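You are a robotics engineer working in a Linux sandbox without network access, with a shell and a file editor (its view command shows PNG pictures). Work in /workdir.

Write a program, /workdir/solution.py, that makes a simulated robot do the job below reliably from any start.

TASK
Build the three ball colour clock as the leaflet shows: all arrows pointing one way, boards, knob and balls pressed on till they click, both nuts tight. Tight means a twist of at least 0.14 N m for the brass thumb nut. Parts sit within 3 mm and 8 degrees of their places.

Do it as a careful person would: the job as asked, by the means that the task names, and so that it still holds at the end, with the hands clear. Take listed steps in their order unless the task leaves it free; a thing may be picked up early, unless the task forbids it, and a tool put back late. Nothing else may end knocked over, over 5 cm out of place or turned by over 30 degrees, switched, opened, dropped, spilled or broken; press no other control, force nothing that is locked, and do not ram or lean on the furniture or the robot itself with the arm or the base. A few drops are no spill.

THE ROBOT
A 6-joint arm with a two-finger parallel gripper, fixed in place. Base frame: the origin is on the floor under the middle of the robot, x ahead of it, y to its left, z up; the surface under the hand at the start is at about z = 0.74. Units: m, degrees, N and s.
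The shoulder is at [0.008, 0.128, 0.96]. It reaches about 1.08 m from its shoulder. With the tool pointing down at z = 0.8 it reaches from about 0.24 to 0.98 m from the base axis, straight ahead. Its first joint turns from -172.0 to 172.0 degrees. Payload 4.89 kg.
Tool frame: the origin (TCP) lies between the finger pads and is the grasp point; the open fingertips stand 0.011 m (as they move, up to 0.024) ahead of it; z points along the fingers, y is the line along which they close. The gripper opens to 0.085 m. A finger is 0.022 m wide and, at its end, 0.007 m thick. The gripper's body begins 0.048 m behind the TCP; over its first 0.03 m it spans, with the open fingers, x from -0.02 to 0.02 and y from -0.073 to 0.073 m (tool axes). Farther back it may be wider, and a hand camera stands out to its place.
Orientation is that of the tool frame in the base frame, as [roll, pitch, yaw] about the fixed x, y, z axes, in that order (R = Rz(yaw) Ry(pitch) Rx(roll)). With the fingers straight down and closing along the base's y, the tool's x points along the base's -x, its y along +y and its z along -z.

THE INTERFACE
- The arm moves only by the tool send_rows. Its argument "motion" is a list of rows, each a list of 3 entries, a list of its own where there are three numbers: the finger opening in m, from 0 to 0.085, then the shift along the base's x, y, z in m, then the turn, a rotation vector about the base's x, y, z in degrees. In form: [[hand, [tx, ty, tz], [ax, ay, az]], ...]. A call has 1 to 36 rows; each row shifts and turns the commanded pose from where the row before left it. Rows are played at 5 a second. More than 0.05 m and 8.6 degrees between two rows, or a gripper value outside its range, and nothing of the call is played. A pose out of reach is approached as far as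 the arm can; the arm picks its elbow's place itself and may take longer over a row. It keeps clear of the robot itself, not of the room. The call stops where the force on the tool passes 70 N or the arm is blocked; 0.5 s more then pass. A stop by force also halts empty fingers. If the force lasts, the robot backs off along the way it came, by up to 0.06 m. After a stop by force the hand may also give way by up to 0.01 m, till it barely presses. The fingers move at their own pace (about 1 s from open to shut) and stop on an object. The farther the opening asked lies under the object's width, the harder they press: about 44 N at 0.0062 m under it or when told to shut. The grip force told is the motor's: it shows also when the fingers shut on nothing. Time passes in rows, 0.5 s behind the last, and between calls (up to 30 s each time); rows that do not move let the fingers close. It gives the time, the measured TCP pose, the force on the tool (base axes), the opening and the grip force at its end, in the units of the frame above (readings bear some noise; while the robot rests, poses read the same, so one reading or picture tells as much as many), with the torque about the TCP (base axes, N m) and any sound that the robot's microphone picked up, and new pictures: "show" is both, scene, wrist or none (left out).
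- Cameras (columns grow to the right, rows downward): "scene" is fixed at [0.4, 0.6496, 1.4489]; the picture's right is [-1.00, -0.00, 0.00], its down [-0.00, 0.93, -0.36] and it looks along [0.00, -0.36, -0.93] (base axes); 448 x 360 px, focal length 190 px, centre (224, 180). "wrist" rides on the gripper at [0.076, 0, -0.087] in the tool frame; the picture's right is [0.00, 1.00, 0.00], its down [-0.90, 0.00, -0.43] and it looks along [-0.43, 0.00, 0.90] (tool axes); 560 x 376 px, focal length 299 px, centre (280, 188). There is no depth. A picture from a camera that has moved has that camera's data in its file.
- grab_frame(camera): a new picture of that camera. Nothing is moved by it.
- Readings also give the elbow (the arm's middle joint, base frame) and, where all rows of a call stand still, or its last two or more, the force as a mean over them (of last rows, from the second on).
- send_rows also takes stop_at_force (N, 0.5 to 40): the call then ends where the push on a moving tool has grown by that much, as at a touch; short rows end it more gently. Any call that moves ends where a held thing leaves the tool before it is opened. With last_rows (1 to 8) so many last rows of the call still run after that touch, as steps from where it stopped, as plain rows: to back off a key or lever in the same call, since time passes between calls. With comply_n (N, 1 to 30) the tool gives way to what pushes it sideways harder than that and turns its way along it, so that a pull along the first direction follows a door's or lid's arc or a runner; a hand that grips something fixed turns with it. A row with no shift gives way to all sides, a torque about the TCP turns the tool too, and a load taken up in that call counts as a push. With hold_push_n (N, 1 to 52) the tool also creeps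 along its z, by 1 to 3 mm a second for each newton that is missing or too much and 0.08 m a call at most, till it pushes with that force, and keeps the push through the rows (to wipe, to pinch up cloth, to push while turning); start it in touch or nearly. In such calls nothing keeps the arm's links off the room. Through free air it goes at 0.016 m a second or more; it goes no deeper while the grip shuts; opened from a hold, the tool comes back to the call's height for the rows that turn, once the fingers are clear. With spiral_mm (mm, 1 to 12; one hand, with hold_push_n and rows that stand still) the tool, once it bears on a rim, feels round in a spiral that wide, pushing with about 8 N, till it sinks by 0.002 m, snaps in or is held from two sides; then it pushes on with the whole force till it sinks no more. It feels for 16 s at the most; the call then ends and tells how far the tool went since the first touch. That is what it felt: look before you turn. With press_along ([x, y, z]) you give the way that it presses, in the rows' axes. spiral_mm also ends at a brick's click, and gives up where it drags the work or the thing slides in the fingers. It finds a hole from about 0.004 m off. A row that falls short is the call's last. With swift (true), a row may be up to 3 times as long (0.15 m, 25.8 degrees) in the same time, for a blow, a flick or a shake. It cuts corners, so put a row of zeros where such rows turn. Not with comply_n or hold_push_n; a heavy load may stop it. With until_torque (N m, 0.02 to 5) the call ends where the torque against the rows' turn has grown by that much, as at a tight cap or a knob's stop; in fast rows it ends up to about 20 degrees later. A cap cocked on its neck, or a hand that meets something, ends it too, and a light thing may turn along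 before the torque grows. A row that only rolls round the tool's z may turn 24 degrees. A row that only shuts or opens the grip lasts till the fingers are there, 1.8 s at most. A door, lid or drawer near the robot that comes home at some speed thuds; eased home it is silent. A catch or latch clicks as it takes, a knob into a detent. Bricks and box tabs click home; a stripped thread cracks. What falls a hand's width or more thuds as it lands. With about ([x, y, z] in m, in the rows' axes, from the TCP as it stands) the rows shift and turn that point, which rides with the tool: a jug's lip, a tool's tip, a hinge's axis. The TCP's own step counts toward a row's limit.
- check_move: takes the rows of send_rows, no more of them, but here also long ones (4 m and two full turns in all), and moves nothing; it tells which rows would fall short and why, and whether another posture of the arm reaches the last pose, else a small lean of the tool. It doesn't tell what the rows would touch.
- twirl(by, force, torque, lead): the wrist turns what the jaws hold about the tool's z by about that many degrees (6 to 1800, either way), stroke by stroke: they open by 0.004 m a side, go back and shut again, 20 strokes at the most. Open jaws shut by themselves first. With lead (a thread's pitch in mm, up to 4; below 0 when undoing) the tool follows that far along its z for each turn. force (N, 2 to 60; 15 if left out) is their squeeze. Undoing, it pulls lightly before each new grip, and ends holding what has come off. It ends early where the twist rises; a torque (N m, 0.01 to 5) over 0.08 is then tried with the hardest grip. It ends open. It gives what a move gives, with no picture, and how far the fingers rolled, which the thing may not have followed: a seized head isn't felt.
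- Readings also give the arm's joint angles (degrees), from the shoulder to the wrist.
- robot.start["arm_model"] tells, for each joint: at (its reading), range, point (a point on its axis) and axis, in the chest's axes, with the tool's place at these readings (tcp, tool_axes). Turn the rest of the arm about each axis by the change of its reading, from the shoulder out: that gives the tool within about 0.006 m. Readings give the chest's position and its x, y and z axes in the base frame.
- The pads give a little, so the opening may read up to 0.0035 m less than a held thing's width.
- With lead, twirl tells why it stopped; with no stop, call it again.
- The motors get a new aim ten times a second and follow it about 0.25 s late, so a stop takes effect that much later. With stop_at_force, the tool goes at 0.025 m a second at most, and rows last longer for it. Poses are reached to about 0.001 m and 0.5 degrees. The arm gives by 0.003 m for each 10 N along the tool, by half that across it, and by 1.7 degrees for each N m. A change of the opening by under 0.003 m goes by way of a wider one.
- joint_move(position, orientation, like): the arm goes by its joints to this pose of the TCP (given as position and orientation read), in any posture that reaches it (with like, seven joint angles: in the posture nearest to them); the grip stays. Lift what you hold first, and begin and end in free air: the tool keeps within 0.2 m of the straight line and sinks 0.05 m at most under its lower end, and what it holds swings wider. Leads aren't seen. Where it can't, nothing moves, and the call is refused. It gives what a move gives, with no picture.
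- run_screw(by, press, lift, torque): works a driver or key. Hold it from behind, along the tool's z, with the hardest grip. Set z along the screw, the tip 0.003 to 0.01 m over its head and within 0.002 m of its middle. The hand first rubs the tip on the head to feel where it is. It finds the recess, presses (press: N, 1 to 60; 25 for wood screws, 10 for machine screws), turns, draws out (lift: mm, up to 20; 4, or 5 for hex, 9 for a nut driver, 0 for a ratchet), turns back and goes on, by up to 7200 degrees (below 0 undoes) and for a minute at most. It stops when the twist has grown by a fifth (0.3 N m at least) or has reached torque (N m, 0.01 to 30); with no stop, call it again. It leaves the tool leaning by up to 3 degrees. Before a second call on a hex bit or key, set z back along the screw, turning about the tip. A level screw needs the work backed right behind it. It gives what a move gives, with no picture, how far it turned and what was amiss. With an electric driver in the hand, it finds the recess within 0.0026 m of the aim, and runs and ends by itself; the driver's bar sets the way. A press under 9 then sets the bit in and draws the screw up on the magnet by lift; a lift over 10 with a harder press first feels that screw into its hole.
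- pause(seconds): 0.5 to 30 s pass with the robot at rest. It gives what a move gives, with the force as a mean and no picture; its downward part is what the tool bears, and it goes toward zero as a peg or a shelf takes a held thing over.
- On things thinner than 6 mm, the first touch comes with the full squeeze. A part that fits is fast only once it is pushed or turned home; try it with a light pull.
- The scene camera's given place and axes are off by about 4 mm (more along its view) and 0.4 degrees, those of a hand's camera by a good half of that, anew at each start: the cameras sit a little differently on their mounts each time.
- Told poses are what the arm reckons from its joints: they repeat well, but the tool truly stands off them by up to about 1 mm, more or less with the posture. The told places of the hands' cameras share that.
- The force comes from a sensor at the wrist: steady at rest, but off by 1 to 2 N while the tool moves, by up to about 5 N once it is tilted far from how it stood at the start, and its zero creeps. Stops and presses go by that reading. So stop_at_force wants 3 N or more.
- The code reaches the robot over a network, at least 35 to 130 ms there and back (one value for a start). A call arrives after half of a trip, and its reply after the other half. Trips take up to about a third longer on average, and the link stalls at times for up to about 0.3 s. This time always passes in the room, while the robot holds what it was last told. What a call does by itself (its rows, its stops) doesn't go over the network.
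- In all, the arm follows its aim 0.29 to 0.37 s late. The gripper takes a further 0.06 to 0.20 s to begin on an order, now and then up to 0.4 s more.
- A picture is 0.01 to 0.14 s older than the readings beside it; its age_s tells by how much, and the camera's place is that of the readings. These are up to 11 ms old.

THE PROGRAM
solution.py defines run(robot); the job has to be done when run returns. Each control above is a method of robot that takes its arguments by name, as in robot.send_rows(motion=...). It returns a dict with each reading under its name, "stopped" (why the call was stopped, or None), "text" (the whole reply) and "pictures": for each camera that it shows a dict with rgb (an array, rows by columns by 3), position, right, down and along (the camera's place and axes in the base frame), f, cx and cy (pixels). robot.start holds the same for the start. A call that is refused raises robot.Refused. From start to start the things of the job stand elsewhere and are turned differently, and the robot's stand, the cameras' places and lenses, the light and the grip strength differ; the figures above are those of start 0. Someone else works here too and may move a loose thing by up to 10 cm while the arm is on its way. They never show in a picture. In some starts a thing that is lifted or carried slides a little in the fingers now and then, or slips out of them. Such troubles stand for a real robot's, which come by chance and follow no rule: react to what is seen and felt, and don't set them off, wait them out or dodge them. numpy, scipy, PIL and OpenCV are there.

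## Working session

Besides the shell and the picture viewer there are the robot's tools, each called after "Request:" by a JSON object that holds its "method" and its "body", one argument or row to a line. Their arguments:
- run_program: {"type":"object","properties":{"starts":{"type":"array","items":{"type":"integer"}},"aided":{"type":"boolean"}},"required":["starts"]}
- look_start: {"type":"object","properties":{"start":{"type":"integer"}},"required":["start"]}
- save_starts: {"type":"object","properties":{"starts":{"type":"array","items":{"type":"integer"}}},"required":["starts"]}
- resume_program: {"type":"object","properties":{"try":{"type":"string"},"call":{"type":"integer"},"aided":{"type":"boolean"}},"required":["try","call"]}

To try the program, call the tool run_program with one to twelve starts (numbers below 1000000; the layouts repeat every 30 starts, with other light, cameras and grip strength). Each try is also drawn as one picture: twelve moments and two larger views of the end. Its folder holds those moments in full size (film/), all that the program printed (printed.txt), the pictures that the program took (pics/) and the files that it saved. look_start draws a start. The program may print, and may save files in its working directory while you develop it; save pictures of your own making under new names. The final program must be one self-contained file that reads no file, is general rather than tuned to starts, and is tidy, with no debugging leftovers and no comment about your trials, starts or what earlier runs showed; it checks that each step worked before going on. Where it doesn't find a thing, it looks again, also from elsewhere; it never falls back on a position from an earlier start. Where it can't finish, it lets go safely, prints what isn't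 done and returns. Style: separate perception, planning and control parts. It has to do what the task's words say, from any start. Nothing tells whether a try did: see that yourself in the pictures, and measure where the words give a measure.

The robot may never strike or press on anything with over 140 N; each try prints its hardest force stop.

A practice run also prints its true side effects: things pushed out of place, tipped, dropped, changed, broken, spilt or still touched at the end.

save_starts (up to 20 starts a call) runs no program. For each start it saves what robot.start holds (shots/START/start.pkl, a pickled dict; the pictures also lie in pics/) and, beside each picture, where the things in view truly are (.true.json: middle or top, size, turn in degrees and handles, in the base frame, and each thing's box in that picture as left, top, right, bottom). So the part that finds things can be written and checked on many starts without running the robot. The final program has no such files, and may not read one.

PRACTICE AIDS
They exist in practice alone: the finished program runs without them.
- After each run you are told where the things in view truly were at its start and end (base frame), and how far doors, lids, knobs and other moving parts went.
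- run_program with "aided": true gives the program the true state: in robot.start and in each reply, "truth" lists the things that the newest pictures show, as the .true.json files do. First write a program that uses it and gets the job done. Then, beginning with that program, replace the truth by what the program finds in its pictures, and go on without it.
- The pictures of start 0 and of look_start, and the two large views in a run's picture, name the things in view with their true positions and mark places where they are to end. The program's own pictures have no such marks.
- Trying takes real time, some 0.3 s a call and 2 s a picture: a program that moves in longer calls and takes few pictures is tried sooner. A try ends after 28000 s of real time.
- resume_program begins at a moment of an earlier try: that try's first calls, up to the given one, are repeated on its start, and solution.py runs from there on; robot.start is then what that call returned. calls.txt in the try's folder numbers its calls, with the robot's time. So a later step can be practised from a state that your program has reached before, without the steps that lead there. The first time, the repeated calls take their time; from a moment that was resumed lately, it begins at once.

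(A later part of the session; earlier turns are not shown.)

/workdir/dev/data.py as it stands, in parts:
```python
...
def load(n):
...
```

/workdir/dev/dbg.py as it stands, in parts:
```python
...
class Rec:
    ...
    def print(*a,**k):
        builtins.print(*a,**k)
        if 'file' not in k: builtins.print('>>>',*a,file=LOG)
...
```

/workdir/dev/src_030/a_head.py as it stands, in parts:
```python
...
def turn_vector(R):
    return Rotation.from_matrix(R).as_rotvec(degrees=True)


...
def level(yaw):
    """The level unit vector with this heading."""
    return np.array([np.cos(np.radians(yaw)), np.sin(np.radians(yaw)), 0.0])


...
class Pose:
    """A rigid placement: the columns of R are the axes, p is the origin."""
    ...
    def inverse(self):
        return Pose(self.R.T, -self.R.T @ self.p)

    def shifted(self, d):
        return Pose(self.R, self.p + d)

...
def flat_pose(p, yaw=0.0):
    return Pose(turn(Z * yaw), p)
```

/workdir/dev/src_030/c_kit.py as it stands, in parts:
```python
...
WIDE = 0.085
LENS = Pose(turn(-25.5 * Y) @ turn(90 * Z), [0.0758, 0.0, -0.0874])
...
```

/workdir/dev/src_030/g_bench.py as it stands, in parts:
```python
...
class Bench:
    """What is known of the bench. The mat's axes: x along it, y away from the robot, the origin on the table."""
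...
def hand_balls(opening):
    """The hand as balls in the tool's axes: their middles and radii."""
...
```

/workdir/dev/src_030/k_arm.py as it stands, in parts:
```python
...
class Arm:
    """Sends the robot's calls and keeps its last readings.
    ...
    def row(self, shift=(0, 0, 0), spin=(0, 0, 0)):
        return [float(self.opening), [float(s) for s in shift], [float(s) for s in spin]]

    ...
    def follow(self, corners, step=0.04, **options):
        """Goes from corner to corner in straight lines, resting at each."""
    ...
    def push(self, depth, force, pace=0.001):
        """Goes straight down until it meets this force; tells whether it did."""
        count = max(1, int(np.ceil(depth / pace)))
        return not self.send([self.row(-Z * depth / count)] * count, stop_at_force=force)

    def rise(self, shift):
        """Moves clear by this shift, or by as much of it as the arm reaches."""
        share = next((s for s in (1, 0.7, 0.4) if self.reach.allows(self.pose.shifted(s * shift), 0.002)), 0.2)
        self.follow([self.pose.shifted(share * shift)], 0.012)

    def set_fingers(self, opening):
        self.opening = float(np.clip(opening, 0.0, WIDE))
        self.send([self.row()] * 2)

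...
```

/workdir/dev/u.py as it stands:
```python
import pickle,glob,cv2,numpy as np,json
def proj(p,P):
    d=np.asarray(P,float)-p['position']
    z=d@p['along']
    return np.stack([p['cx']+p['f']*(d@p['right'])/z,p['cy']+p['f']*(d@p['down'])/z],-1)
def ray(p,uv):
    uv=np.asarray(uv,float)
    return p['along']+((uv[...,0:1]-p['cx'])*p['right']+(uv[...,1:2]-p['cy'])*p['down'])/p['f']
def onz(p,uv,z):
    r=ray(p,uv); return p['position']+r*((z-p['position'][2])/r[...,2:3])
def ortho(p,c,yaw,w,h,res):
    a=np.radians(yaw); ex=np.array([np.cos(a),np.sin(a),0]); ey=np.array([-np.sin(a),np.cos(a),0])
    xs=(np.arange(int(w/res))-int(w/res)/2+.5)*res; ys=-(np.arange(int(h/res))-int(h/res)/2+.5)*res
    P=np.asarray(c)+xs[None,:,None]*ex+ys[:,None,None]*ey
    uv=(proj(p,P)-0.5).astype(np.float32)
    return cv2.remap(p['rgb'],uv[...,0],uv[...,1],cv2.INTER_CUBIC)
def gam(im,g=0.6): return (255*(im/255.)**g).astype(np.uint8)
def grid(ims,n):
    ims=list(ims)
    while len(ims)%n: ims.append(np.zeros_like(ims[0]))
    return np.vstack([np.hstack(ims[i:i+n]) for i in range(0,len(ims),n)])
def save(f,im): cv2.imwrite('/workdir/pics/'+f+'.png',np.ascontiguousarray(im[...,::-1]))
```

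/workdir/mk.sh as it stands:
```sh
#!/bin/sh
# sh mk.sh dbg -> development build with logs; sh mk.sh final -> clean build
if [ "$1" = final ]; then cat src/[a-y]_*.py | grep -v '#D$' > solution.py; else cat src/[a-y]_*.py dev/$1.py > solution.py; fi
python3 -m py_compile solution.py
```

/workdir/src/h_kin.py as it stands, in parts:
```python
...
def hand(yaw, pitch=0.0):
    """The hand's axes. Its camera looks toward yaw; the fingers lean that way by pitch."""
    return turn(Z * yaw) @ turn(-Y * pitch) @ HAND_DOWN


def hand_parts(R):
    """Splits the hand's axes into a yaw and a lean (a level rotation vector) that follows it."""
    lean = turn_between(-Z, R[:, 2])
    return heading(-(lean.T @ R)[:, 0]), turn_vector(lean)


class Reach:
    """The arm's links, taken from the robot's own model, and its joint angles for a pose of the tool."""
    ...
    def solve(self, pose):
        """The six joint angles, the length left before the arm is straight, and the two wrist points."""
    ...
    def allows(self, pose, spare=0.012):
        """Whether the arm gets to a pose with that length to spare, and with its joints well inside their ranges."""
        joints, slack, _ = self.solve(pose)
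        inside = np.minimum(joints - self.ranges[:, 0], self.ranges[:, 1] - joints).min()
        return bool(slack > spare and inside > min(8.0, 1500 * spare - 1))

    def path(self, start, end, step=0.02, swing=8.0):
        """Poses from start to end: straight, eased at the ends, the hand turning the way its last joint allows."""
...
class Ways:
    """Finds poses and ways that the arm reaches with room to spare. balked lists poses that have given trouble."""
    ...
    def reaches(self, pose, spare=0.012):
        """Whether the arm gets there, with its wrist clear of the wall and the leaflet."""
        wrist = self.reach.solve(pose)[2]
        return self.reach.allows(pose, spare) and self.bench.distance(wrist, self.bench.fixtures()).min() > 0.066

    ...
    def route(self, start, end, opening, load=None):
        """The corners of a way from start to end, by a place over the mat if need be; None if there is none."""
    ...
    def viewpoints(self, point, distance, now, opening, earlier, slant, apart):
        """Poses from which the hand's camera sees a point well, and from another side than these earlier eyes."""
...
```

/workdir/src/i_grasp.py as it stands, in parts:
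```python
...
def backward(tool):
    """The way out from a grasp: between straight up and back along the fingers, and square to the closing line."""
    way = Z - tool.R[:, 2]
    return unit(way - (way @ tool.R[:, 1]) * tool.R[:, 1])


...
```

```bash
cd /workdir; python3 - <<'E'
import glob,json,os,numpy as np
fs=sorted(glob.glob('runs/036_start244/pics/*_wrist.json'),key=lambda f:int(os.path.basename(f).split('_')[0]))
for f in fs[-32:]:
    j=json.load(open(f)); p=np.array(j['position']); a=np.array(j['along']); d=np.array(j['down'])
    z=-0.43*d+0.9*a
    t=(0.76-p[2])/a[2]
    print(os.path.basename(f),p,'tool z',np.round(z,2),'looks at',np.round(p+t*a,3))
E
grep -n "" runs/036_start244/calls.txt | head -5; grep grab runs/036_start244/calls.txt | tail -22; cat runs/036_start244/printed.txt; cat dev/dbg.py
```

```text
457_wrist.json [0.549  0.3514 0.8867] tool z [-0.3 -0.3 -0.9] looks at [0.441 0.243 0.76 ]
460_wrist.json [0.5199 0.333  0.8995] tool z [-0.03 -0.03 -1.  ] looks at [0.472 0.276 0.76 ]
468_wrist.json [0.5192 0.3331 0.9063] tool z [-0.03 -0.03 -1.  ] looks at [0.469 0.273 0.76 ]
470_wrist.json [0.48   0.4893 0.9194] tool z [ 0.01 -0.01 -1.  ] looks at [0.472 0.563 0.76 ]
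501_wrist.json [0.3889 0.5857 0.9343] tool z [ 0.25 -0.07 -0.96] looks at [0.532 0.547 0.76 ]
503_wrist.json [0.5016 0.6694 0.9165] tool z [-0.11 -0.41 -0.9 ] looks at [0.453 0.486 0.76 ]
505_wrist.json [0.3845 0.6125 1.0233] tool z [ 0.07  0.25 -0.96] looks at [0.372 0.566 0.76 ]
507_wrist.json [0.3858 0.434  0.8915] tool z [-0.11 -0.4  -0.91] looks at [0.344 0.281 0.76 ]
511_wrist.json [0.4363 0.2419 0.8913] tool z [-0.3  0.3 -0.9] looks at [0.324 0.355 0.76 ]
513_wrist.json [0.2465 0.3515 0.8908] tool z [ 0.41 -0.11 -0.9 ] looks at [0.401 0.311 0.76 ]
516_wrist.json [0.2835 0.3431 0.9006] tool z [ 0. -0. -1.] looks at [0.349 0.326 0.76 ]
524_wrist.json [0.2825 0.3436 0.9073] tool z [ 0. -0. -1.] looks at [0.351 0.325 0.76 ]
526_wrist.json [0.3624 0.598  0.9246] tool z [-0.01 -0.   -1.  ] looks at [0.439 0.599 0.76 ]
534_wrist.json [0.3541 0.5774 0.9469] tool z [ 0.24  0.07 -0.97] looks at [0.506 0.618 0.76 ]
536_wrist.json [0.4086 0.7067 0.929 ] tool z [ 0.11 -0.41 -0.9 ] looks at [0.462 0.508 0.76 ]
538_wrist.json [0.3819 0.6129 1.0236] tool z [-0.06  0.25 -0.96] looks at [0.396 0.565 0.76 ]
540_wrist.json [0.8214 0.4746 0.8914] tool z [-0.3  0.3 -0.9] looks at [0.708 0.587 0.76 ]
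543_wrist.json [0.566  0.5087 0.9702] tool z [ 0.4   0.11 -0.91] looks at [0.809 0.574 0.76 ]
545_wrist.json [0.7716 0.4458 0.8918] tool z [-0.11  0.41 -0.9 ] looks at [0.73  0.601 0.76 ]
548_wrist.json [0.7604 0.481  0.9022] tool z [ 0. -0. -1.] looks at [0.743 0.547 0.76 ]
556_wrist.json [0.7606 0.4808 0.9091] tool z [ 0. -0. -1.] looks at [0.742 0.55  0.76 ]
558_wrist.json [0.3297 0.6311 0.923 ] tool z [-0.01  0.   -1.  ] looks at [0.406 0.633 0.76 ]
564_wrist.json [0.329  0.6306 0.9226] tool z [-0.  0. -1.] looks at [0.406 0.632 0.76 ]
577_wrist.json [0.3825 0.6136 1.0229] tool z [-0.06  0.24 -0.97] looks at [0.397 0.565 0.76 ]
579_wrist.json [0.2058 0.7497 1.0487] tool z [-0.07  0.26 -0.96] looks at [0.219 0.7   0.76 ]
581_wrist.json [0.0684 0.8842 0.9754] tool z [ 0.3 -0.3 -0.9] looks at [0.254 0.701 0.76 ]
583_wrist.json [0.0943 0.8391 0.9015] tool z [ 0.3 -0.3 -0.9] looks at [0.215 0.717 0.76 ]
586_wrist.json [0.2849 0.7883 0.9012] tool z [-0.41 -0.11 -0.9 ] looks at [0.12  0.743 0.76 ]
588_wrist.json [0.1449 0.6485 0.9016] tool z [ 0.11  0.4  -0.91] looks at [0.189 0.813 0.76 ]
591_wrist.json [0.2629 0.6608 0.8464] tool z [-0.38  0.43 -0.82] looks at [0.16  0.775 0.76 ]
599_wrist.json [0.2623 0.6615 0.8539] tool z [-0.38  0.43 -0.82] looks at [0.15  0.785 0.76 ]
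602_wrist.json [0.1201 0.7467 0.9193] tool z [ 0.87  0.23 -0.42] looks at [0.247 0.78  0.76 ]
1:1 3.5 s send_rows
2:2 3.7 s grab_frame
3:3 7.4 s send_rows
4:4 7.5 s grab_frame
5:5 9.9 s send_rows
462 1261.2 s grab_frame
470 1275.3 s grab_frame
472 1279.3 s grab_frame
480 1293.7 s grab_frame
482 1298.3 s grab_frame
484 1301.1 s grab_frame
486 1308.5 s grab_frame
488 1314.5 s grab_frame
490 1319.5 s grab_frame
493 1325.4 s grab_frame
501 1340.3 s grab_frame
503 1346.4 s grab_frame
509 1356.3 s grab_frame
521 1388.1 s grab_frame
523 1391.1 s grab_frame
525 1394.5 s grab_frame
527 1396.9 s grab_frame
530 1406.8 s grab_frame
532 1412.8 s grab_frame
535 1440.4 s grab_frame
543 1454.5 s grab_frame
545 1460.6 s grab_frame
knob: the fingers didn't close on the part
right spacer: the part slipped out of the fingers
middle ball: the part doesn't go on
middle ball: the part slipped out of the fingers
middle ball: there is no place to look from
middle ball: the arm stopped on its way: stopped in row 3: the force on the tool passed its limit at 191 N (the readings are from after the stop); the commanded pose is now the measured one
middle ball: the arm stopped on its way: stopped in row 2: the force on the tool passed its limit at 208 N (the readings are from after the stop); the commanded pose is now the measured one
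middle ball: the arm stopped on its way: stopped in row 2: the force on the tool passed its limit at 183 N (the readings are from after the stop); the commanded pose is now the measured one
middle ball: the arm stopped on its way: stopped in row 3: the force on the tool passed its limit at 95 N (the readings are from after the stop); the commanded pose is now the measured one
middle ball: the arm stopped on its way: stopped in row 2: the force on the tool passed its limit at 148 N (the readings are from after the stop); the commanded pose is now the measured one
putting down: the arm stopped on its way: stopped in row 1: the force on the tool passed its limit at 126 N (the readings are from after the stop); the commanded pose is now the measured one
putting down: the arm stopped on its way: stopped in row 3: the force on the tool passed its limit at 274 N (the readings are from after the stop); the commanded pose is now the measured one
the arm stopped on its way: stopped in row 1: the force on the tool passed its limit at 119 N (the readings are from after the stop); the commanded pose is now the measured one
Not done: middle ball, right ball


import pickle, time
np.set_printoptions(precision=2, suppress=True, linewidth=200)
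NAMES={'clock':'base','black':'bar','cream':'spacer','blue':'blue','red':'red','green':'green','orange':'knob','brass':'nut','white':'ball'}
def log(*a):
    print(*[round(float(x),2) if isinstance(x,(float,np.floating)) else x for x in a], file=LOG, flush=True)
def against_truth(arm, thing):
    if thing is None: return ''
    c=[t for t in arm.truth if NAMES.get(t['name'].split()[0])==thing.kind]
    if not c: return ''
    t=min(c,key=lambda t:np.linalg.norm(thing.middle-t['centre']))
    return 'T: %s yaw %.0f tilt %s'%(np.round((thing.middle-t['centre'])*1000,1), wrap(thing.pose.yaw-t['yaw']) if thing.kind in BOARDS+('bar',) else 0, t['tilt'])
def reversed_support(view, held):
    if held.kind not in BOARDS: return ''
    return 'rev %.2f'%find_held(view, held.at(held.pose @ flat_pose([0,0,0],180)))[1]
def keep_state(job):
    b=job.bench; P=lambda q: None if q is None else (q.R,q.p); T=lambda t:(t.kind,P(t.pose),t.merit,t.unseen)
    STATES.append(dict(call=job.arm.robot.calls,mat=P(b.mat),leaflet=P(b.leaflet),base=P(b.base),mount=P(job.arm.mount),fitted=[T(t) for t in b.fitted],loose=[T(t) for t in b.loose]))
STATES=[]
class Rec:
    def __init__(s,robot): s.r=robot; s.start=robot.start; s.Refused=robot.Refused; s.log=[s.strip(robot.start)]; s.calls=0
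    def strip(s,o):
        o=dict(o); o['pictures']={k:{a:b for a,b in v.items() if a!='rgb'} for k,v in (o.get('pictures') or {}).items()}; return o
    def __getattr__(s,name):
        def call(**k):
            o=getattr(s.r,name)(**k); s.calls+=1; s.log.append((name,k,s.strip(o))); return o
        return call
_run=run
def run(robot):
    global LOG, print
    LOG=open('log.txt','w'); rec=Rec(robot); t0=time.process_time(); import builtins
    def print(*a,**k):
        builtins.print(*a,**k)
        if 'file' not in k: builtins.print('>>>',*a,file=LOG)
    try: _run(rec)
    except Exception:
        import traceback; print(traceback.format_exc()[-900:])
    finally:
        pickle.dump(STATES,open('states.pkl','wb')); pickle.dump(rec.log,open('log.pkl','wb')); print('cpu',round(time.process_time()-t0),'calls',rec.calls); LOG.close()
```

```bash
cd /workdir; rm -f pics/a.png; python3 - <<'E'
import glob,os
from PIL import Image,ImageDraw
fs=sorted(glob.glob('runs/036_start244/pics/*_wrist.png'),key=lambda f:int(os.path.basename(f).split('_')[0]))[-16:]
im=Image.new('RGB',(4*420,4*282))
for i,f in enumerate(fs):
    a=Image.open(f).convert('RGB').resize((420,282)); ImageDraw.Draw(a).text((4,4),os.path.basename(f),fill=(255,255,0)); im.paste(a,((i%4)*420,(i//4)*282))
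im.save('pics/a.png')
E
```

```text
(no output)
```

View /workdir/pics/a.png

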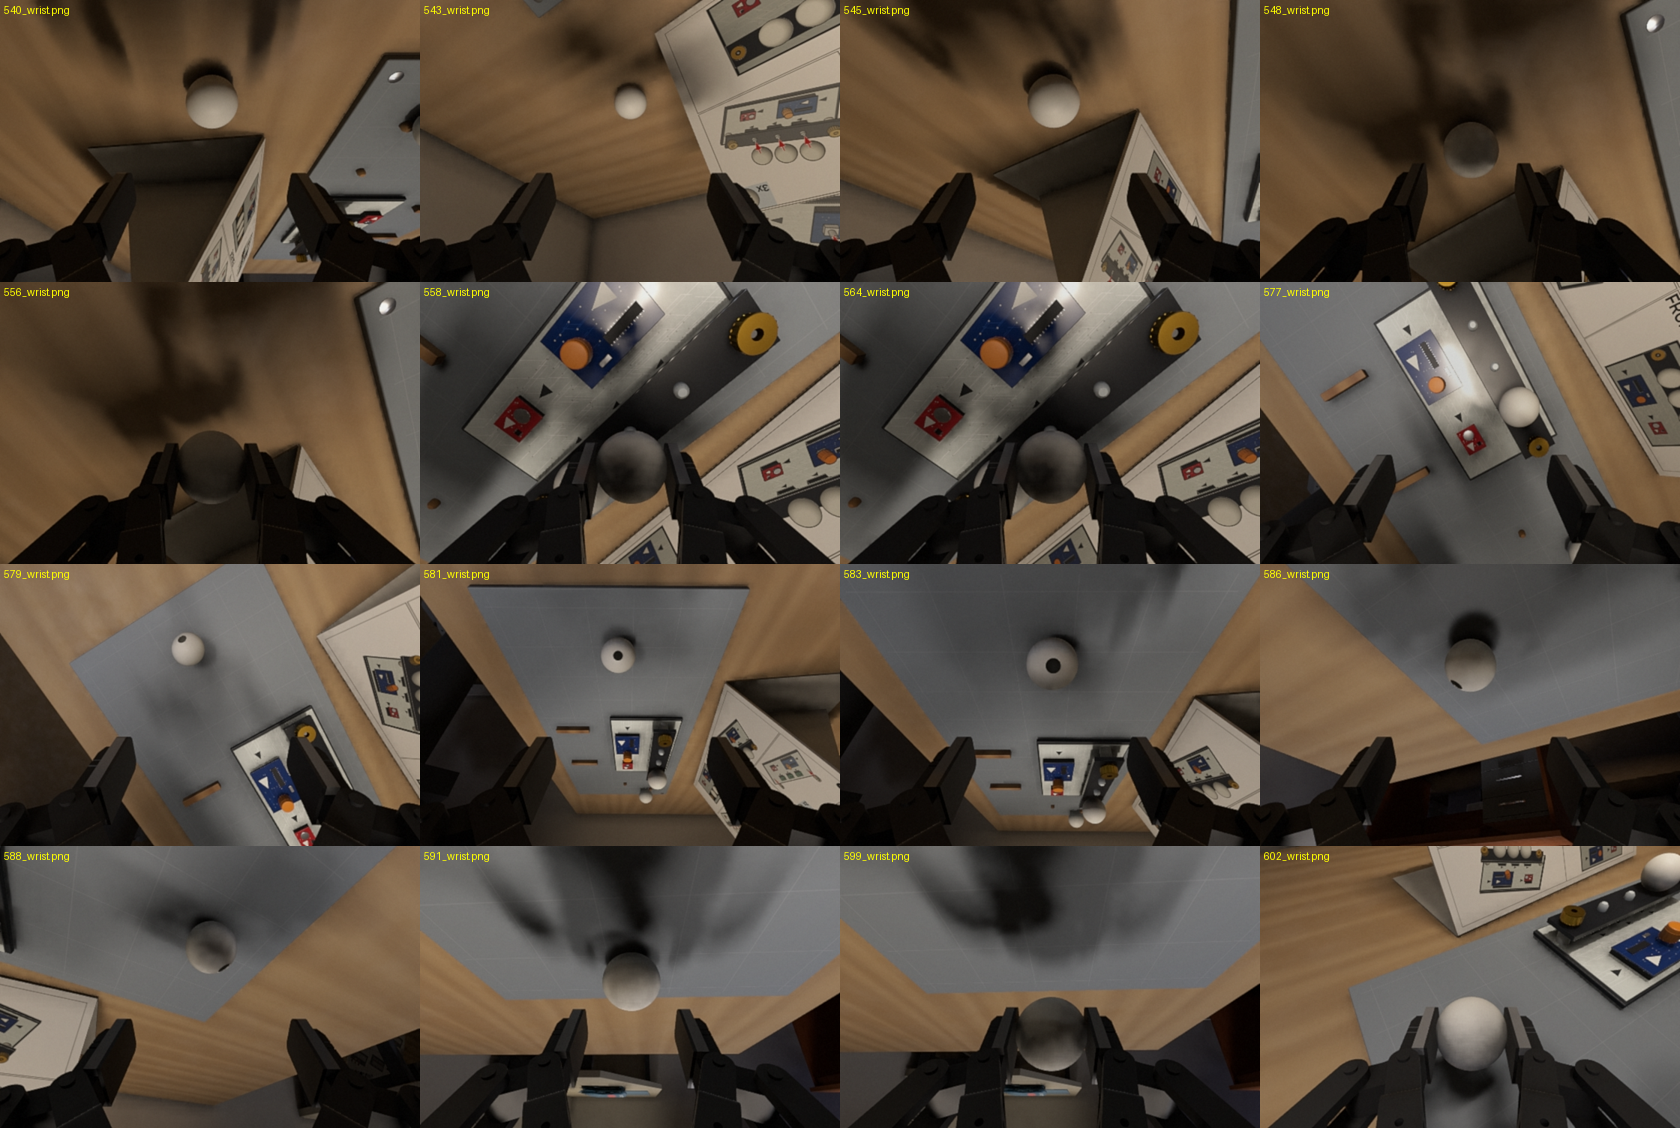

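```bash
cd /workdir; cat dev/lib.py; sed -n 1,110p src/a_head.py; grep -n "leaflet\|wall\|\"back\"\|\"mat\"" src/c_kit.py; cat src/d_view.py | sed -n 1,40p; python3 - <<'E'
import pickle
s=pickle.load(open('shots/4/start.pkl','rb')); print(s['arm_model'])
E
```

```text
import glob,pickle,json,os,sys,time
for _f in sorted(glob.glob('/workdir/src/[a-y]_*.py')): exec(compile(open(_f).read(),_f,'exec'),globals())
from u import gam,grid,save
np.set_printoptions(precision=3,suppress=True,linewidth=170)
def tool_of(pos,ori): return Pose(Rotation.from_euler('xyz',ori,degrees=True).as_matrix(),pos)
def draw(view,edges,k=2,box=None,g=0.7):
    im=cv2.resize(gam(view.rgb,g),None,fx=k,fy=k,interpolation=cv2.INTER_CUBIC)
    for e in edges:
        st=getattr(e,'strength',np.ones(len(e.uv))); off=getattr(e,'offset',np.zeros(len(e.uv)))
        for (u,v),s,o in zip(e.uv,st,off):
            c=(0,255,0) if s>0.3 and abs(o)<0.8 else (255,0,255)
            cv2.circle(im,(int(round(((u+.5)*k-.5)*16)),int(round(((v+.5)*k-.5)*16))),12,c,-1,cv2.LINE_AA,4)
    if box is not None:
        (u,v),r=box; im=cv2.getRectSubPix(im,(int(2*r*k),int(2*r*k)),(float(u*k),float(v*k)))
    return im
def log(*a): pass
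def against_truth(*a): return ''
"""Builds the three ball colour clock with a one-armed robot.

After some geometry come the kit's drawing, perception, planning, control and the job itself.
Lengths are in metres and angles in degrees, except in the drawings, which are in millimetres.
"""
import contextlib
import functools
import itertools

import cv2
import numpy as np
from scipy import ndimage
from scipy.spatial.transform import Rotation

MM = 0.001
X, Y, Z = np.eye(3)


# ======================================================================== geometry

def unit(v):
    v = np.asarray(v, float)
    return v / np.sqrt(np.einsum("...i,...i", v, v) + 1e-24)[..., None]


def turn(vector):
    """The rotation matrix of a rotation vector in degrees."""
    return Rotation.from_rotvec(np.asarray(vector, float), degrees=True).as_matrix()


def turn_vector(R):
    return Rotation.from_matrix(R).as_rotvec(degrees=True)


def turn_between(a, b):
    """The shortest rotation that takes direction a to direction b."""
    axis = np.cross(a, b)
    if np.linalg.norm(axis) < 1e-9:
        axis = np.cross(a, X if abs(a[0]) < 0.9 else Y)
    return turn(unit(axis) * angle(a, b))


def angle(a, b):
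    return float(np.degrees(np.arccos(np.clip(unit(a) @ unit(b), -1, 1))))


def heading(v):
    return float(np.degrees(np.arctan2(v[1], v[0])))


def level(yaw):
    """The level unit vector with this heading."""
    return np.array([np.cos(np.radians(yaw)), np.sin(np.radians(yaw)), 0.0])


def wrap(a):
    return (a + 180.0) % 360.0 - 180.0


def gap(a, b):
    """The distance between two points, seen from above."""
    return float(np.hypot(a[0] - b[0], a[1] - b[1]))


class Pose:
    """A rigid placement: the columns of R are the axes, p is the origin."""

    def __init__(self, R=None, p=(0, 0, 0)):
        self.R = np.eye(3) if R is None else np.array(R, float)
        self.p = np.array(p, float)

    def __matmul__(self, other):
        return Pose(self.R @ other.R, self.R @ other.p + self.p)

    def __call__(self, points):
        return np.asarray(points, float) @ self.R.T + self.p

    def local(self, points):
        return (np.asarray(points, float) - self.p) @ self.R

    def inverse(self):
        return Pose(self.R.T, -self.R.T @ self.p)

    def shifted(self, d):
        return Pose(self.R, self.p + d)

    def turned(self, R, about=None):
        about = self.p if about is None else about
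        return Pose(R @ self.R, about + R @ (self.p - about))

    def toward(self, other, share):
        return Pose(turn(share * turn_vector(other.R @ self.R.T)) @ self.R, self.p + share * (other.p - self.p))

    def apart(self, other):
        """The distance and the angle between two poses."""
        return np.linalg.norm(other.p - self.p), np.linalg.norm(turn_vector(other.R @ self.R.T))

    @property
    def yaw(self):
        return heading(self.R[:, 0])

    @property
    def tilt(self):
        return angle(self.R[:, 2], Z)


def flat_pose(p, yaw=0.0):
    return Pose(turn(Z * yaw), p)


61:    "mat": Shape([SLAB] + FITTINGS, [], 6.0),
65:    "leaflet": Shape([Block(0, 148.5, 424, 300, -12, 3), Block(0, 90, 424, 180, -172, 3),
67:    "back": Shape([Block(0, 400, 1200, 500, 0, 275)], [], 50.0),
68:    "wall": Shape([Block(675, 0, 200, 2000, -100, 900)], [], 100.0),
# ======================================================================== perception: pictures and edges

class View:
    """A picture with its camera. The camera's axes are right, down and along."""

    def __init__(self, picture, tool=None, opening=None, mount=None):
        self.rgb = np.asarray(picture["rgb"])
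        axes = np.column_stack([picture["right"], picture["down"], picture["along"]])
        self.told = Pose(Rotation.from_matrix(axes).as_matrix(), picture["position"])
        if tool is not None:
            self.told = tool @ LENS
        self.f, self.centre = float(picture["f"]), np.array([picture["cx"], picture["cy"]]) - 0.5
        self.size = np.array(self.rgb.shape[1::-1])
        self.tool = tool
        self.smooth = cv2.GaussianBlur(self.rgb.astype(np.float32), (0, 0), 0.6)
        self.mount(mount or Pose())
        self.fingers = np.full((self.size[::-1] + 2) // 4, np.inf)
        if tool is not None:
            self.cover(finger_shape(opening), tool)

    def mount(self, correction):
        """Sets how the camera really sits, against its told place."""
        self.camera = self.told @ correction
        self.eye = self.camera.p

    def grain(self):
        """Which way the edges run at each pixel (as a vector at twice the angle), 1 long at a sharp edge."""
        dv, du = np.gradient(np.log(self.smooth + 25), axis=(0, 1))
        strength = (du * du + dv * dv).sum(2) + 0.07 ** 2
        return [cv2.GaussianBlur(term.sum(2) / strength, (0, 0), 0.5) for term in (du * du - dv * dv, 2 * du * dv)]

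    def pixel(self, points):
        q = self.camera.local(points)
        return self.centre + self.f * q[..., :2] / np.maximum(q[..., 2:], 1e-4)

    def ray(self, uv):
        xy = (np.asarray(uv, float) - self.centre) / self.f
        return unit(np.concatenate([xy, np.ones_like(xy[..., :1])], -1) @ self.camera.R.T)

{'at': [15.76, 1.72, 0.0, 101.28, 103.03, 90.0, 15.73], 'range': [[-170.0, 170.0], [-95.0, 112.0], [0.0, 0.0], [2.0, 164.0], [-66.0, 273.0], [-170.0, 170.0], [-175.0, 175.0]], 'point': [[0.06, 0.0, 0.0], [0.0225, 0.1328, 0.0], [0.0225, 0.1328, 0.0], [0.0704, 0.0102, 0.4248], [0.438, 0.1139, 0.3366], [0.4035, 0.2362, 0.3366], [0.4998, 0.2633, 0.2367]], 'axis': [[0.0, 0.0, 1.0], [-0.2716, 0.9624, 0.0], [0.0, 0.0, 0.0], [-0.2716, 0.9624, 0.0], [0.2716, -0.9624, 0.0], [-0.9624, -0.2716, -0.0006], [0.0006, 0.0002, -1.0]], 'slides': [False, False, False, False, False, False, False], 'tcp': [0.4999, 0.2634, 0.0947], 'tool_axes': [[-1.0, -0.0006, -0.0006], [-0.0006, 1.0, 0.0002], [0.0006, 0.0002, -1.0]]}
```

View /workdir/runs/036_start244/film/11_1498s.png

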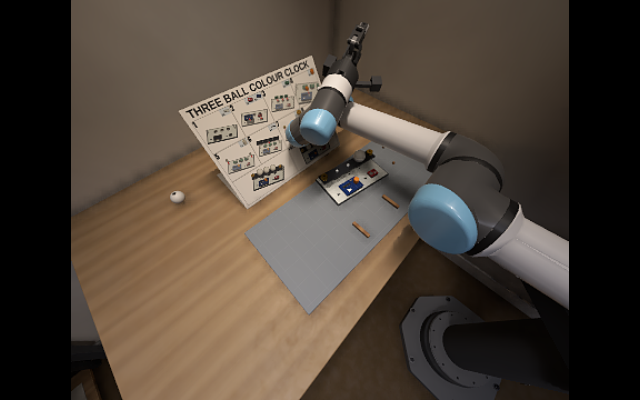

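```bash
cd /workdir/dev; cat > r1.py <<'E'
from lib import *
start=pickle.load(open('/workdir/shots/4/start.pkl','rb'))
reach=Reach(start); print(reach.ranges.tolist(), reach.tool, reach.knuckle, reach.offset)
def tool_from(n):
    j=json.load(open(f'/workdir/runs/036_start244/pics/{n}_wrist.json'))
    cam=Pose(Rotation.from_matrix(np.column_stack([j['right'],j['down'],j['along']])).as_matrix(),j['position'])
    return cam@LENS.inverse()
for n in (588,591,599,602):
    t=tool_from(n); print(n,t.p,hand_parts(t.R),reach.solve(t))
b=Bench(flat_pose([0.349,0.573,0.74],-45)); b.leaflet=None; b.base=flat_pose([0.385,0.608,0.748],-45)
ways=Ways(b,reach)
t=tool_from(602); low=t.shifted(-0.04*Z); print('low',reach.solve(low))
up=low.shifted(0.045*backward(low)); print('up',up.p,reach.solve(up), ways.reaches(up,0.002))
point=np.array([*t.p[:2],0.768])
for pose in itertools.islice(ways.viewpoints(point,0.175,up,WIDE,[],42,68),4):
    r=ways.route(up,pose,WIDE); print('view',pose.p,hand_parts(pose.R),None if r is None else len(r))
    if r:
        here=up
        for c in r:
            for q in reach.path(here,c,0.04,7.5): print('    ',q.p,reach.solve(q)[0])
            here=c
        break
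E
export OMP_NUM_THREADS=1; python3 r1.py; grep -n "" ../runs/036_start244/calls.txt | sed -n 500,522p
```

```text
[[-170.0, 170.0], [-15.0, 112.0], [2.0, 154.0], [-66.0, 273.0], [21.0, 159.0], [-175.0, 175.0]] 0.2418476 0.10030507194260548 0.1340232390609598
588 [0.172 0.75  0.854] (75.04139839437383, array([23.937, -6.376,  0.   ])) (array([ 70.728,  38.098,  93.997, 156.804,  88.176,  -3.914]), np.float64(0.25926551485565363), array([[0.146, 0.652, 1.074],
       [0.242, 0.522, 1.032]]))
591 [0.188 0.744 0.819] (132.3433944747425, array([26.156, 23.428,  0.   ])) (array([ 59.588,  42.71 ,  92.243, 147.045,  56.779, -69.136]), np.float64(0.2502113754356323), array([[0.28 , 0.64 , 1.016],
       [0.346, 0.488, 0.995]]))
599 [0.187 0.745 0.826] (132.29185448806598, array([26.037, 23.576,  0.   ])) (array([ 59.644,  42.068,  91.952, 145.954,  56.717, -69.068]), np.float64(0.2487193273174667), array([[0.28 , 0.641, 1.024],
       [0.346, 0.489, 1.003]]))
602 [0.166 0.759 0.814] (-164.99047210293307, array([ 16.724, -62.854,   0.   ])) (array([  87.705,   60.457,   81.231,  174.11 ,  150.007, -126.364]), np.float64(0.19644633039182213), array([[-0.046,  0.702,  0.916],
       [ 0.084,  0.612,  0.862]]))
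low (array([  87.705,   64.829,   79.584,  176.835,  150.007, -126.364]), np.float64(0.18888450261912004), array([[-0.046,  0.702,  0.876],
       [ 0.084,  0.612,  0.822]]))
up [0.142 0.753 0.812] (array([  89.617,   59.803,   82.339,  171.664,  150.992, -123.034]), np.float64(0.20160487966914875), array([[-0.069,  0.696,  0.914],
       [ 0.064,  0.608,  0.864]])) True
view [0.174 0.756 0.853] (165.0, array([ 6.47 , 24.148,  0.   ])) 3
     [0.142 0.753 0.812] [  89.617   59.803   82.339  171.664  150.992 -123.034]
     [0.142 0.753 0.812] [  89.617   59.803   82.339  171.664  150.992 -123.034]
     [0.142 0.753 0.812] [  89.617   59.803   82.339  171.664  150.992 -123.034]
     [0.142 0.753 0.812] [  89.617   59.803   82.339  171.664  150.992 -123.034]
     [0.143 0.753 0.813] [  89.103   58.118   83.257  169.329  148.286 -120.772]
     [0.145 0.753 0.816] [  87.955   55.065   84.659  165.25   142.786 -117.069]
     [0.147 0.753 0.818] [  86.657   52.368   85.609  161.671  137.204 -114.137]
     [0.149 0.753 0.821] [  85.223   49.99    86.193  158.37   131.571 -111.734]
     [0.151 0.754 0.823] [  83.668   47.913   86.46   155.21   125.911 -109.721]
     [0.153 0.754 0.826] [  82.01    46.134   86.438  152.099  120.246 -108.009]
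     [0.155 0.754 0.829] [  80.267   44.653   86.151  148.976  114.594 -106.545]
     [0.157 0.754 0.831] [  78.461   43.469   85.612  145.796  108.978 -105.295]
     [0.159 0.755 0.834] [  76.614   42.584   84.837  142.522  103.417 -104.239]
     [0.161 0.755 0.836] [  74.749   41.996   83.836  139.125   97.933 -103.368]
     [0.163 0.755 0.839] [  72.887   41.701   82.619  135.575   92.546 -102.68 ]
     [0.165 0.755 0.842] [  71.05    41.691   81.196  131.845   87.277 -102.177]
     [0.167 0.756 0.844] [  69.258   41.957   79.572  127.905   82.145 -101.868]
     [0.169 0.756 0.847] [  67.528   42.488   77.751  123.724   77.17  -101.77 ]
     [0.171 0.756 0.849] [  65.875   43.274   75.734  119.262   72.368 -101.899]
     [0.173 0.756 0.852] [  64.312   44.304   73.515  114.48    67.757 -102.283]
     [0.174 0.756 0.853] [  63.567   44.908   72.326  111.953   65.529 -102.579]
     [0.174 0.756 0.853] [  63.567   44.908   72.326  111.953   65.529 -102.579]
     [0.174 0.756 0.853] [  63.567   44.908   72.326  111.953   65.529 -102.579]
     [0.174 0.756 0.853] [  63.567   44.908   72.326  111.953   65.529 -102.579]
500:500 1340.2 s send_rows
501:501 1340.3 s grab_frame
502:502 1346.2 s send_rows
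503:503 1346.4 s grab_frame
504:504 1348.3 s send_rows
505:505 1349.7 s send_rows
506:506 1352.1 s send_rows
507:507 1353.5 s send_rows
508:508 1356.2 s send_rows
509:509 1356.3 s grab_frame
510:510 1358.2 s send_rows
511:511 1359.6 s send_rows
512:512 1362.0 s send_rows
513:513 1363.5 s send_rows
514:514 1365.1 s send_rows
515:515 1372.3 s send_rows
516:516 1374.1 s send_rows
517:517 1376.2 s send_rows
518:518 1378.0 s send_rows
519:519 1386.0 s send_rows
520:520 1388.0 s send_rows
521:521 1388.1 s grab_frame
522:522 1391.0 s send_rows
```

```bash
cd /workdir; cat > dev/probe.py <<'E'

np.set_printoptions(precision=3, suppress=True, linewidth=200)
def run(robot):
    class Rec:
        start, Refused = robot.start, robot.Refused
        def __getattr__(s, name):
            def call(**k):
                o = getattr(robot, name)(**k)
                print(name, len(k.get("motion", [])), np.sum([r[1] for r in k["motion"]], 0), np.sum([r[2] for r in k["motion"]], 0)); tell(o)
                return o
            return call
    def tell(o):
        print("   ", o["time"], o["position"], o["orientation"], "F", o["ft_force"], "w", o["gripper_width"], "j", o["joint angles"], o.get("stopped"))
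        print("   ", [l[:200] for l in o.get("text", "").split("\n") if not any(l.startswith(k) for k in ("time", "position", "orient", "ft_", "gripper", "finger", "joint", "elbow", "chest"))])
    tell(robot.start)
    arm = Arm(Rec()); arm.opening = 0.0
    print("model", arm.reach.solve(arm.pose)[0])
    arm.push(0.009, 3.5, 0.0007)
    arm.set_fingers(0.047)
    arm.rise(0.045 * backward(arm.pose))
    print("model", arm.reach.solve(arm.pose)[0])
    arm.set_fingers(WIDE)
E
sh mk.sh probe
```

```text
(no output)
```

Request:
{"method": "resume_program", "body": {
  "try": "036_start244",
  "call": 546
}}

```text
start 244: the program crashed; ended at 1473 s after 4 calls; force stops 1, the hardest at 403 N; side effects: none; picture: runs/037_start244/film.png
truly, at the start (base frame, m): clock kit base middle [0.385, 0.608, 0.769], turned -45.0 degrees; black ball bar middle [0.274, 0.493, 0.761], turned -69.0 degrees; cream spacer middle [0.052, 0.635, 0.749], turned -107.0 degrees; cream spacer middle [0.235, 0.866, 0.757], turned 43.0 degrees; blue controller board middle [0.098, 0.591, 0.756], turned 143.0 degrees; red timekeeper board middle [0.166, 0.834, 0.754], turned 59.0 degrees; green lamp board middle [0.078, 0.807, 0.747], turned 155.0 degrees; green lamp board middle [0.087, 0.74, 0.755], turned -64.0 degrees; green lamp board middle [0.217, 0.68, 0.755], turned -147.0 degrees; orange setting knob middle [0.359, 0.926, 0.747], turned -162.0 degrees; brass thumb nut middle [0.468, 0.27, 0.755], turned -55.0 degrees; brass thumb nut middle [0.524, 0.306, 0.755], turned 66.0 degrees; white diffuser ball middle [0.357, 0.323, 0.76], turned 165.0 degrees; white diffuser ball middle [0.742, 0.553, 0.76], turned -95.0 degrees; white diffuser ball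 middle [0.589, 0.433, 0.768], turned -127.0 degrees; grey project board middle [0.349, 0.573, 0.749], turned -45.0 degrees
truly, at the end (base frame, m): clock kit base middle [0.384, 0.608, 0.769], turned -45.0 degrees; black ball bar middle [0.405, 0.63, 0.782], turned -45.0 degrees; cream spacer middle [0.338, 0.697, 0.767], turned 103.0 degrees; blue controller board middle [0.337, 0.61, 0.77], turned -45.0 degrees; red timekeeper board middle [0.404, 0.543, 0.763], turned -45.0 degrees; orange setting knob middle [0.351, 0.596, 0.78], turned 64.0 degrees; brass thumb nut middle [0.474, 0.562, 0.788], turned 151.0 degrees; brass thumb nut middle [0.338, 0.697, 0.788], turned -133.0 degrees; white diffuser ball middle [0.438, 0.598, 0.801], turned -180.0 degrees; white diffuser ball middle [0.328, 0.774, 0.768], turned -2.0 degrees; white diffuser ball middle [0.589, 0.434, 0.768], turned -127.0 degrees; grey project board middle [0.349, 0.573, 0.749], turned -45.0 degrees; colour clock leaflet middle [0.556, 0.763, 0.873], turned -38.0 degrees
.7, 176.7, 150.1, -126.3] stopped in row 11: the force on the tool changed by as much as was asked; the commanded pose now lies on the row's line, as far along as the tool got
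    ["stopped in row 11: the force on the tool changed by as much as was asked; the commanded pose now lies on the row's line, as far along as the tool got"]
send_rows 2 [0. 0. 0.] [0. 0. 0.]
    1468.3 [0.1663, 0.7578, 0.7752] [179.7, -65.1, 15.1] F [0.6, 0.3, 1.2] w 0.0473 j [87.7, 64.6, 0.0, 79.7, 176.7, 150.1, -126.3] None
    ['mean force: [0.37, 0.12, 1.33]']
send_rows 6 [-0.023 -0.006  0.038] [0. 0. 0.]
    1470.3 [0.1425, 0.7518, 0.8124] [179.6, -65.1, 15.2] F [0.9, -0.1, 0.2] w 0.0473 j [89.7, 59.7, 0.0, 82.4, 171.4, 151.1, -122.9] None
    []
model [  89.647   59.667   82.414  171.403  151.126 -122.862]
send_rows 2 [0. 0. 0.] [0. 0. 0.]
    1473.4 [0.1879, 0.8045, 0.787] [-160.5, -69.9, -14.4] F [71.3, 91.9, -69.8] w 0.0675 j [87.5, 71.1, 0.0, 63.1, 158.3, 159.2, -108.6] stopped in row 2: the force on the tool passed its limit at 403 N (the readings are from after the stop); the commanded pose is now the measured one
    ['mean force: [3.49, 6.8, -0.84]', 'the forearm leant on something, up to 143 N', 'hardest press of base, trunk or arm so far: 134 N', 'stops so far: 1, the hardest at 403 N', 'stopped in row 2: the force on the tool passed its limit at 403 N (the readings are from after the stop); the commanded pose is now the measured one']
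Traceback (most recent call last):
  File "solution.py", line 2429, in run
    arm.set_fingers(WIDE)
    ~~~~~~~~~~~~~~~^^^^^^
  File "solution.py", line 1753, in set_fingers
    self.send([self.row()] * 2)
    ~~~~~~~~~^^^^^^^^^^^^^^^^^^
  File "solution.py", line 1717, in send
    self.call("send_rows", motion=rows[i:i + 36], **options)
    ~~~~~~~~~^^^^^^^^^^^^^^^^^^^^^^^^^^^^^^^^^^^^^^^^^^^^^^^
  File "solution.py", line 1703, in call
    self.read(getattr(self.robot, control)(**arguments))
    ~~~~~~~~~^^^^^^^^^^^^^^^^^^^^^^^^^^^^^^^^^^^^^^^^^^^
  File "solution.py", line 1699, in read
    if self.heard or self.stopped and "as was asked" not in self.stopped: log("   !", self.heard, self.stopped[:90])  #D
                                                                          ^^^
NameError: name 'log' is not defined
```

```bash
cd /workdir
cat > dev/clear.py <<'E'
def clearances(reach, pose, opening):
    joints, _, (centre, wrist) = reach.solve(pose)
    out, side = level(joints[0]), level(joints[0] + 90)
    r = np.radians(joints[1])
    elbow = reach.pivot + reach.upper * (np.sin(r) * out + np.cos(r) * Z)
    m, radii = hand_balls(round(opening, 4)); P = pose(m)
    def seg(a, b, P=P, radii=radii):
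        t = np.clip((P - a) @ (b - a) / ((b - a) @ (b - a)), 0, 1)
        return float((np.linalg.norm(P - a - t[:, None] * (b - a), axis=1) - radii).min())
    return seg(elbow + 0.007 * side, wrist + 0.007 * side), seg(reach.pivot + 0.138 * side, elbow + 0.138 * side), seg(reach.pivot - 0.96 * Z, reach.pivot)
E
cat dev/clear.py > dev/probe.py; cat >> dev/probe.py <<'E'
import pickle, time
np.set_printoptions(precision=3, suppress=True, linewidth=200)
def log(*a): pass
def run(robot):
    arm = Arm(robot); arm.opening = 0.0; reach = arm.reach
    arm.push(0.009, 3.5, 0.0007); arm.set_fingers(0.047); arm.rise(0.045 * backward(arm.pose))
    for w in (0.047, 0.055, 0.065, 0.075, 0.085):
        o = robot.check_move(motion=[[w, [0, 0, 0], [0, 0, 0]]] * 2)
        print(w, np.round(clearances(reach, arm.pose, w), 3), o["text"][:300], list(o))
    home = Pose(hand(-135), [0.3, 0.55, 1.0])
    arm.follow([arm.pose.shifted(0.03 * Z), Pose(hand(-165, -20), [0.16, 0.75, 0.9]), Pose(hand(180), home.p)])
    arm.set_fingers(WIDE); print(arm.pose.p, arm.reply["joint angles"])
    rng, res, t0 = np.random.default_rng(0), [], time.time()
    mat = flat_pose([0.349, 0.573, 0.74], -45)
    while len(res) < 260 and time.time() - t0 < 150:
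        pose = Pose(hand(rng.uniform(0, 360), rng.choice([-65, -55, -45, -35, -25, 25, 35])), mat([rng.uniform(-0.4, 0.4), rng.uniform(-0.2, 0.1), rng.uniform(0.03, 0.2)]))
        if not reach.allows(pose, 0.002): continue
        c = clearances(reach, pose, WIDE)
        if c[0] > 0.075 and rng.random() > 0.01: continue
        path = reach.path(arm.pose, pose, 0.04, 10)
        if len(path) > 36 or not all(reach.allows(q, 0.002) for q in path): continue
        rows = [arm.row(b.p - a.p, turn_vector(b.R @ a.R.T)) for a, b in zip(path, path[1:])]
        try: text = robot.check_move(motion=rows)["text"]
        except robot.Refused as e: text = "refused %s" % e
        res.append(([(reach.solve(q)[0], clearances(reach, q, WIDE)) for q in path], text))
    pickle.dump(res, open("checks.pkl", "wb")); print(len(res), "checks")
E
sh mk.sh probe
```

```text
(no output)
```

Request:
{"method": "resume_program", "body": {
  "try": "036_start244",
  "call": 546
}}

```text
start 244: the program ran to its end; ended at 1516 s after 270 calls; force stops 0; side effects: none; picture: runs/038_start244/film.png
truly, at the start (base frame, m): clock kit base middle [0.385, 0.608, 0.769], turned -45.0 degrees; black ball bar middle [0.274, 0.493, 0.761], turned -69.0 degrees; cream spacer middle [0.052, 0.635, 0.749], turned -107.0 degrees; cream spacer middle [0.235, 0.866, 0.757], turned 43.0 degrees; blue controller board middle [0.098, 0.591, 0.756], turned 143.0 degrees; red timekeeper board middle [0.166, 0.834, 0.754], turned 59.0 degrees; green lamp board middle [0.078, 0.807, 0.747], turned 155.0 degrees; green lamp board middle [0.087, 0.74, 0.755], turned -64.0 degrees; green lamp board middle [0.217, 0.68, 0.755], turned -147.0 degrees; orange setting knob middle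 [0.359, 0.926, 0.747], turned -162.0 degrees; brass thumb nut middle [0.468, 0.27, 0.755], turned -55.0 degrees; brass thumb nut middle [0.524, 0.306, 0.755], turned 66.0 degrees; white diffuser ball middle [0.357, 0.323, 0.76], turned 165.0 degrees; white diffuser ball middle [0.742, 0.553, 0.76], turned -95.0 degrees; white diffuser ball middle [0.589, 0.433, 0.768], turned -127.0 degrees; grey project board middle [0.349, 0.573, 0.749], turned -45.0 degrees
truly, at the end (base frame, m): clock kit base middle [0.384, 0.608, 0.769], turned -45.0 degrees; black ball bar middle [0.405, 0.63, 0.782], turned -45.0 degrees; blue controller board middle [0.337, 0.61, 0.77], turned -45.0 degrees; red timekeeper board middle [0.404, 0.543, 0.763], turned -45.0 degrees; orange setting knob middle [0.351, 0.596, 0.78], turned 64.0 degrees; brass thumb nut middle [0.338, 0.697, 0.788], turned -133.0 degrees; white diffuser ball middle [0.438, 0.598, 0.801], turned -180.0 degrees; white diffuser ball middle [0.175, 0.764, 0.768], turned -82.0 degrees; grey project board middle [0.349, 0.573, 0.749], turned -45.0 degrees; colour clock leaflet middle [0.556, 0.763, 0.873], turned -38.0 degrees
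0.047 [0.06  0.387 0.654] every row is in reach ['stopped', 'text', 'every row is in reach', 'pictures']
0.055 [0.06  0.387 0.654] every row is in reach ['stopped', 'text', 'every row is in reach', 'pictures']
0.065 [0.06  0.387 0.654] every row is in reach ['stopped', 'text', 'every row is in reach', 'pictures']
0.075 [0.06  0.387 0.654] every row is in reach ['stopped', 'text', 'every row is in reach', 'pictures']
0.085 [0.06  0.387 0.654] every row is in reach ['stopped', 'text', 'every row is in reach', 'pictures']
[0.3  0.55 1.  ] [53.5, 15.4, 0.0, 93.6, 109.2, 90.0, -126.6]
260 checks
```

```bash
cd /workdir; sh mk.sh final; ls runs | tail -2
```

```text
037_start244
038_start244
```

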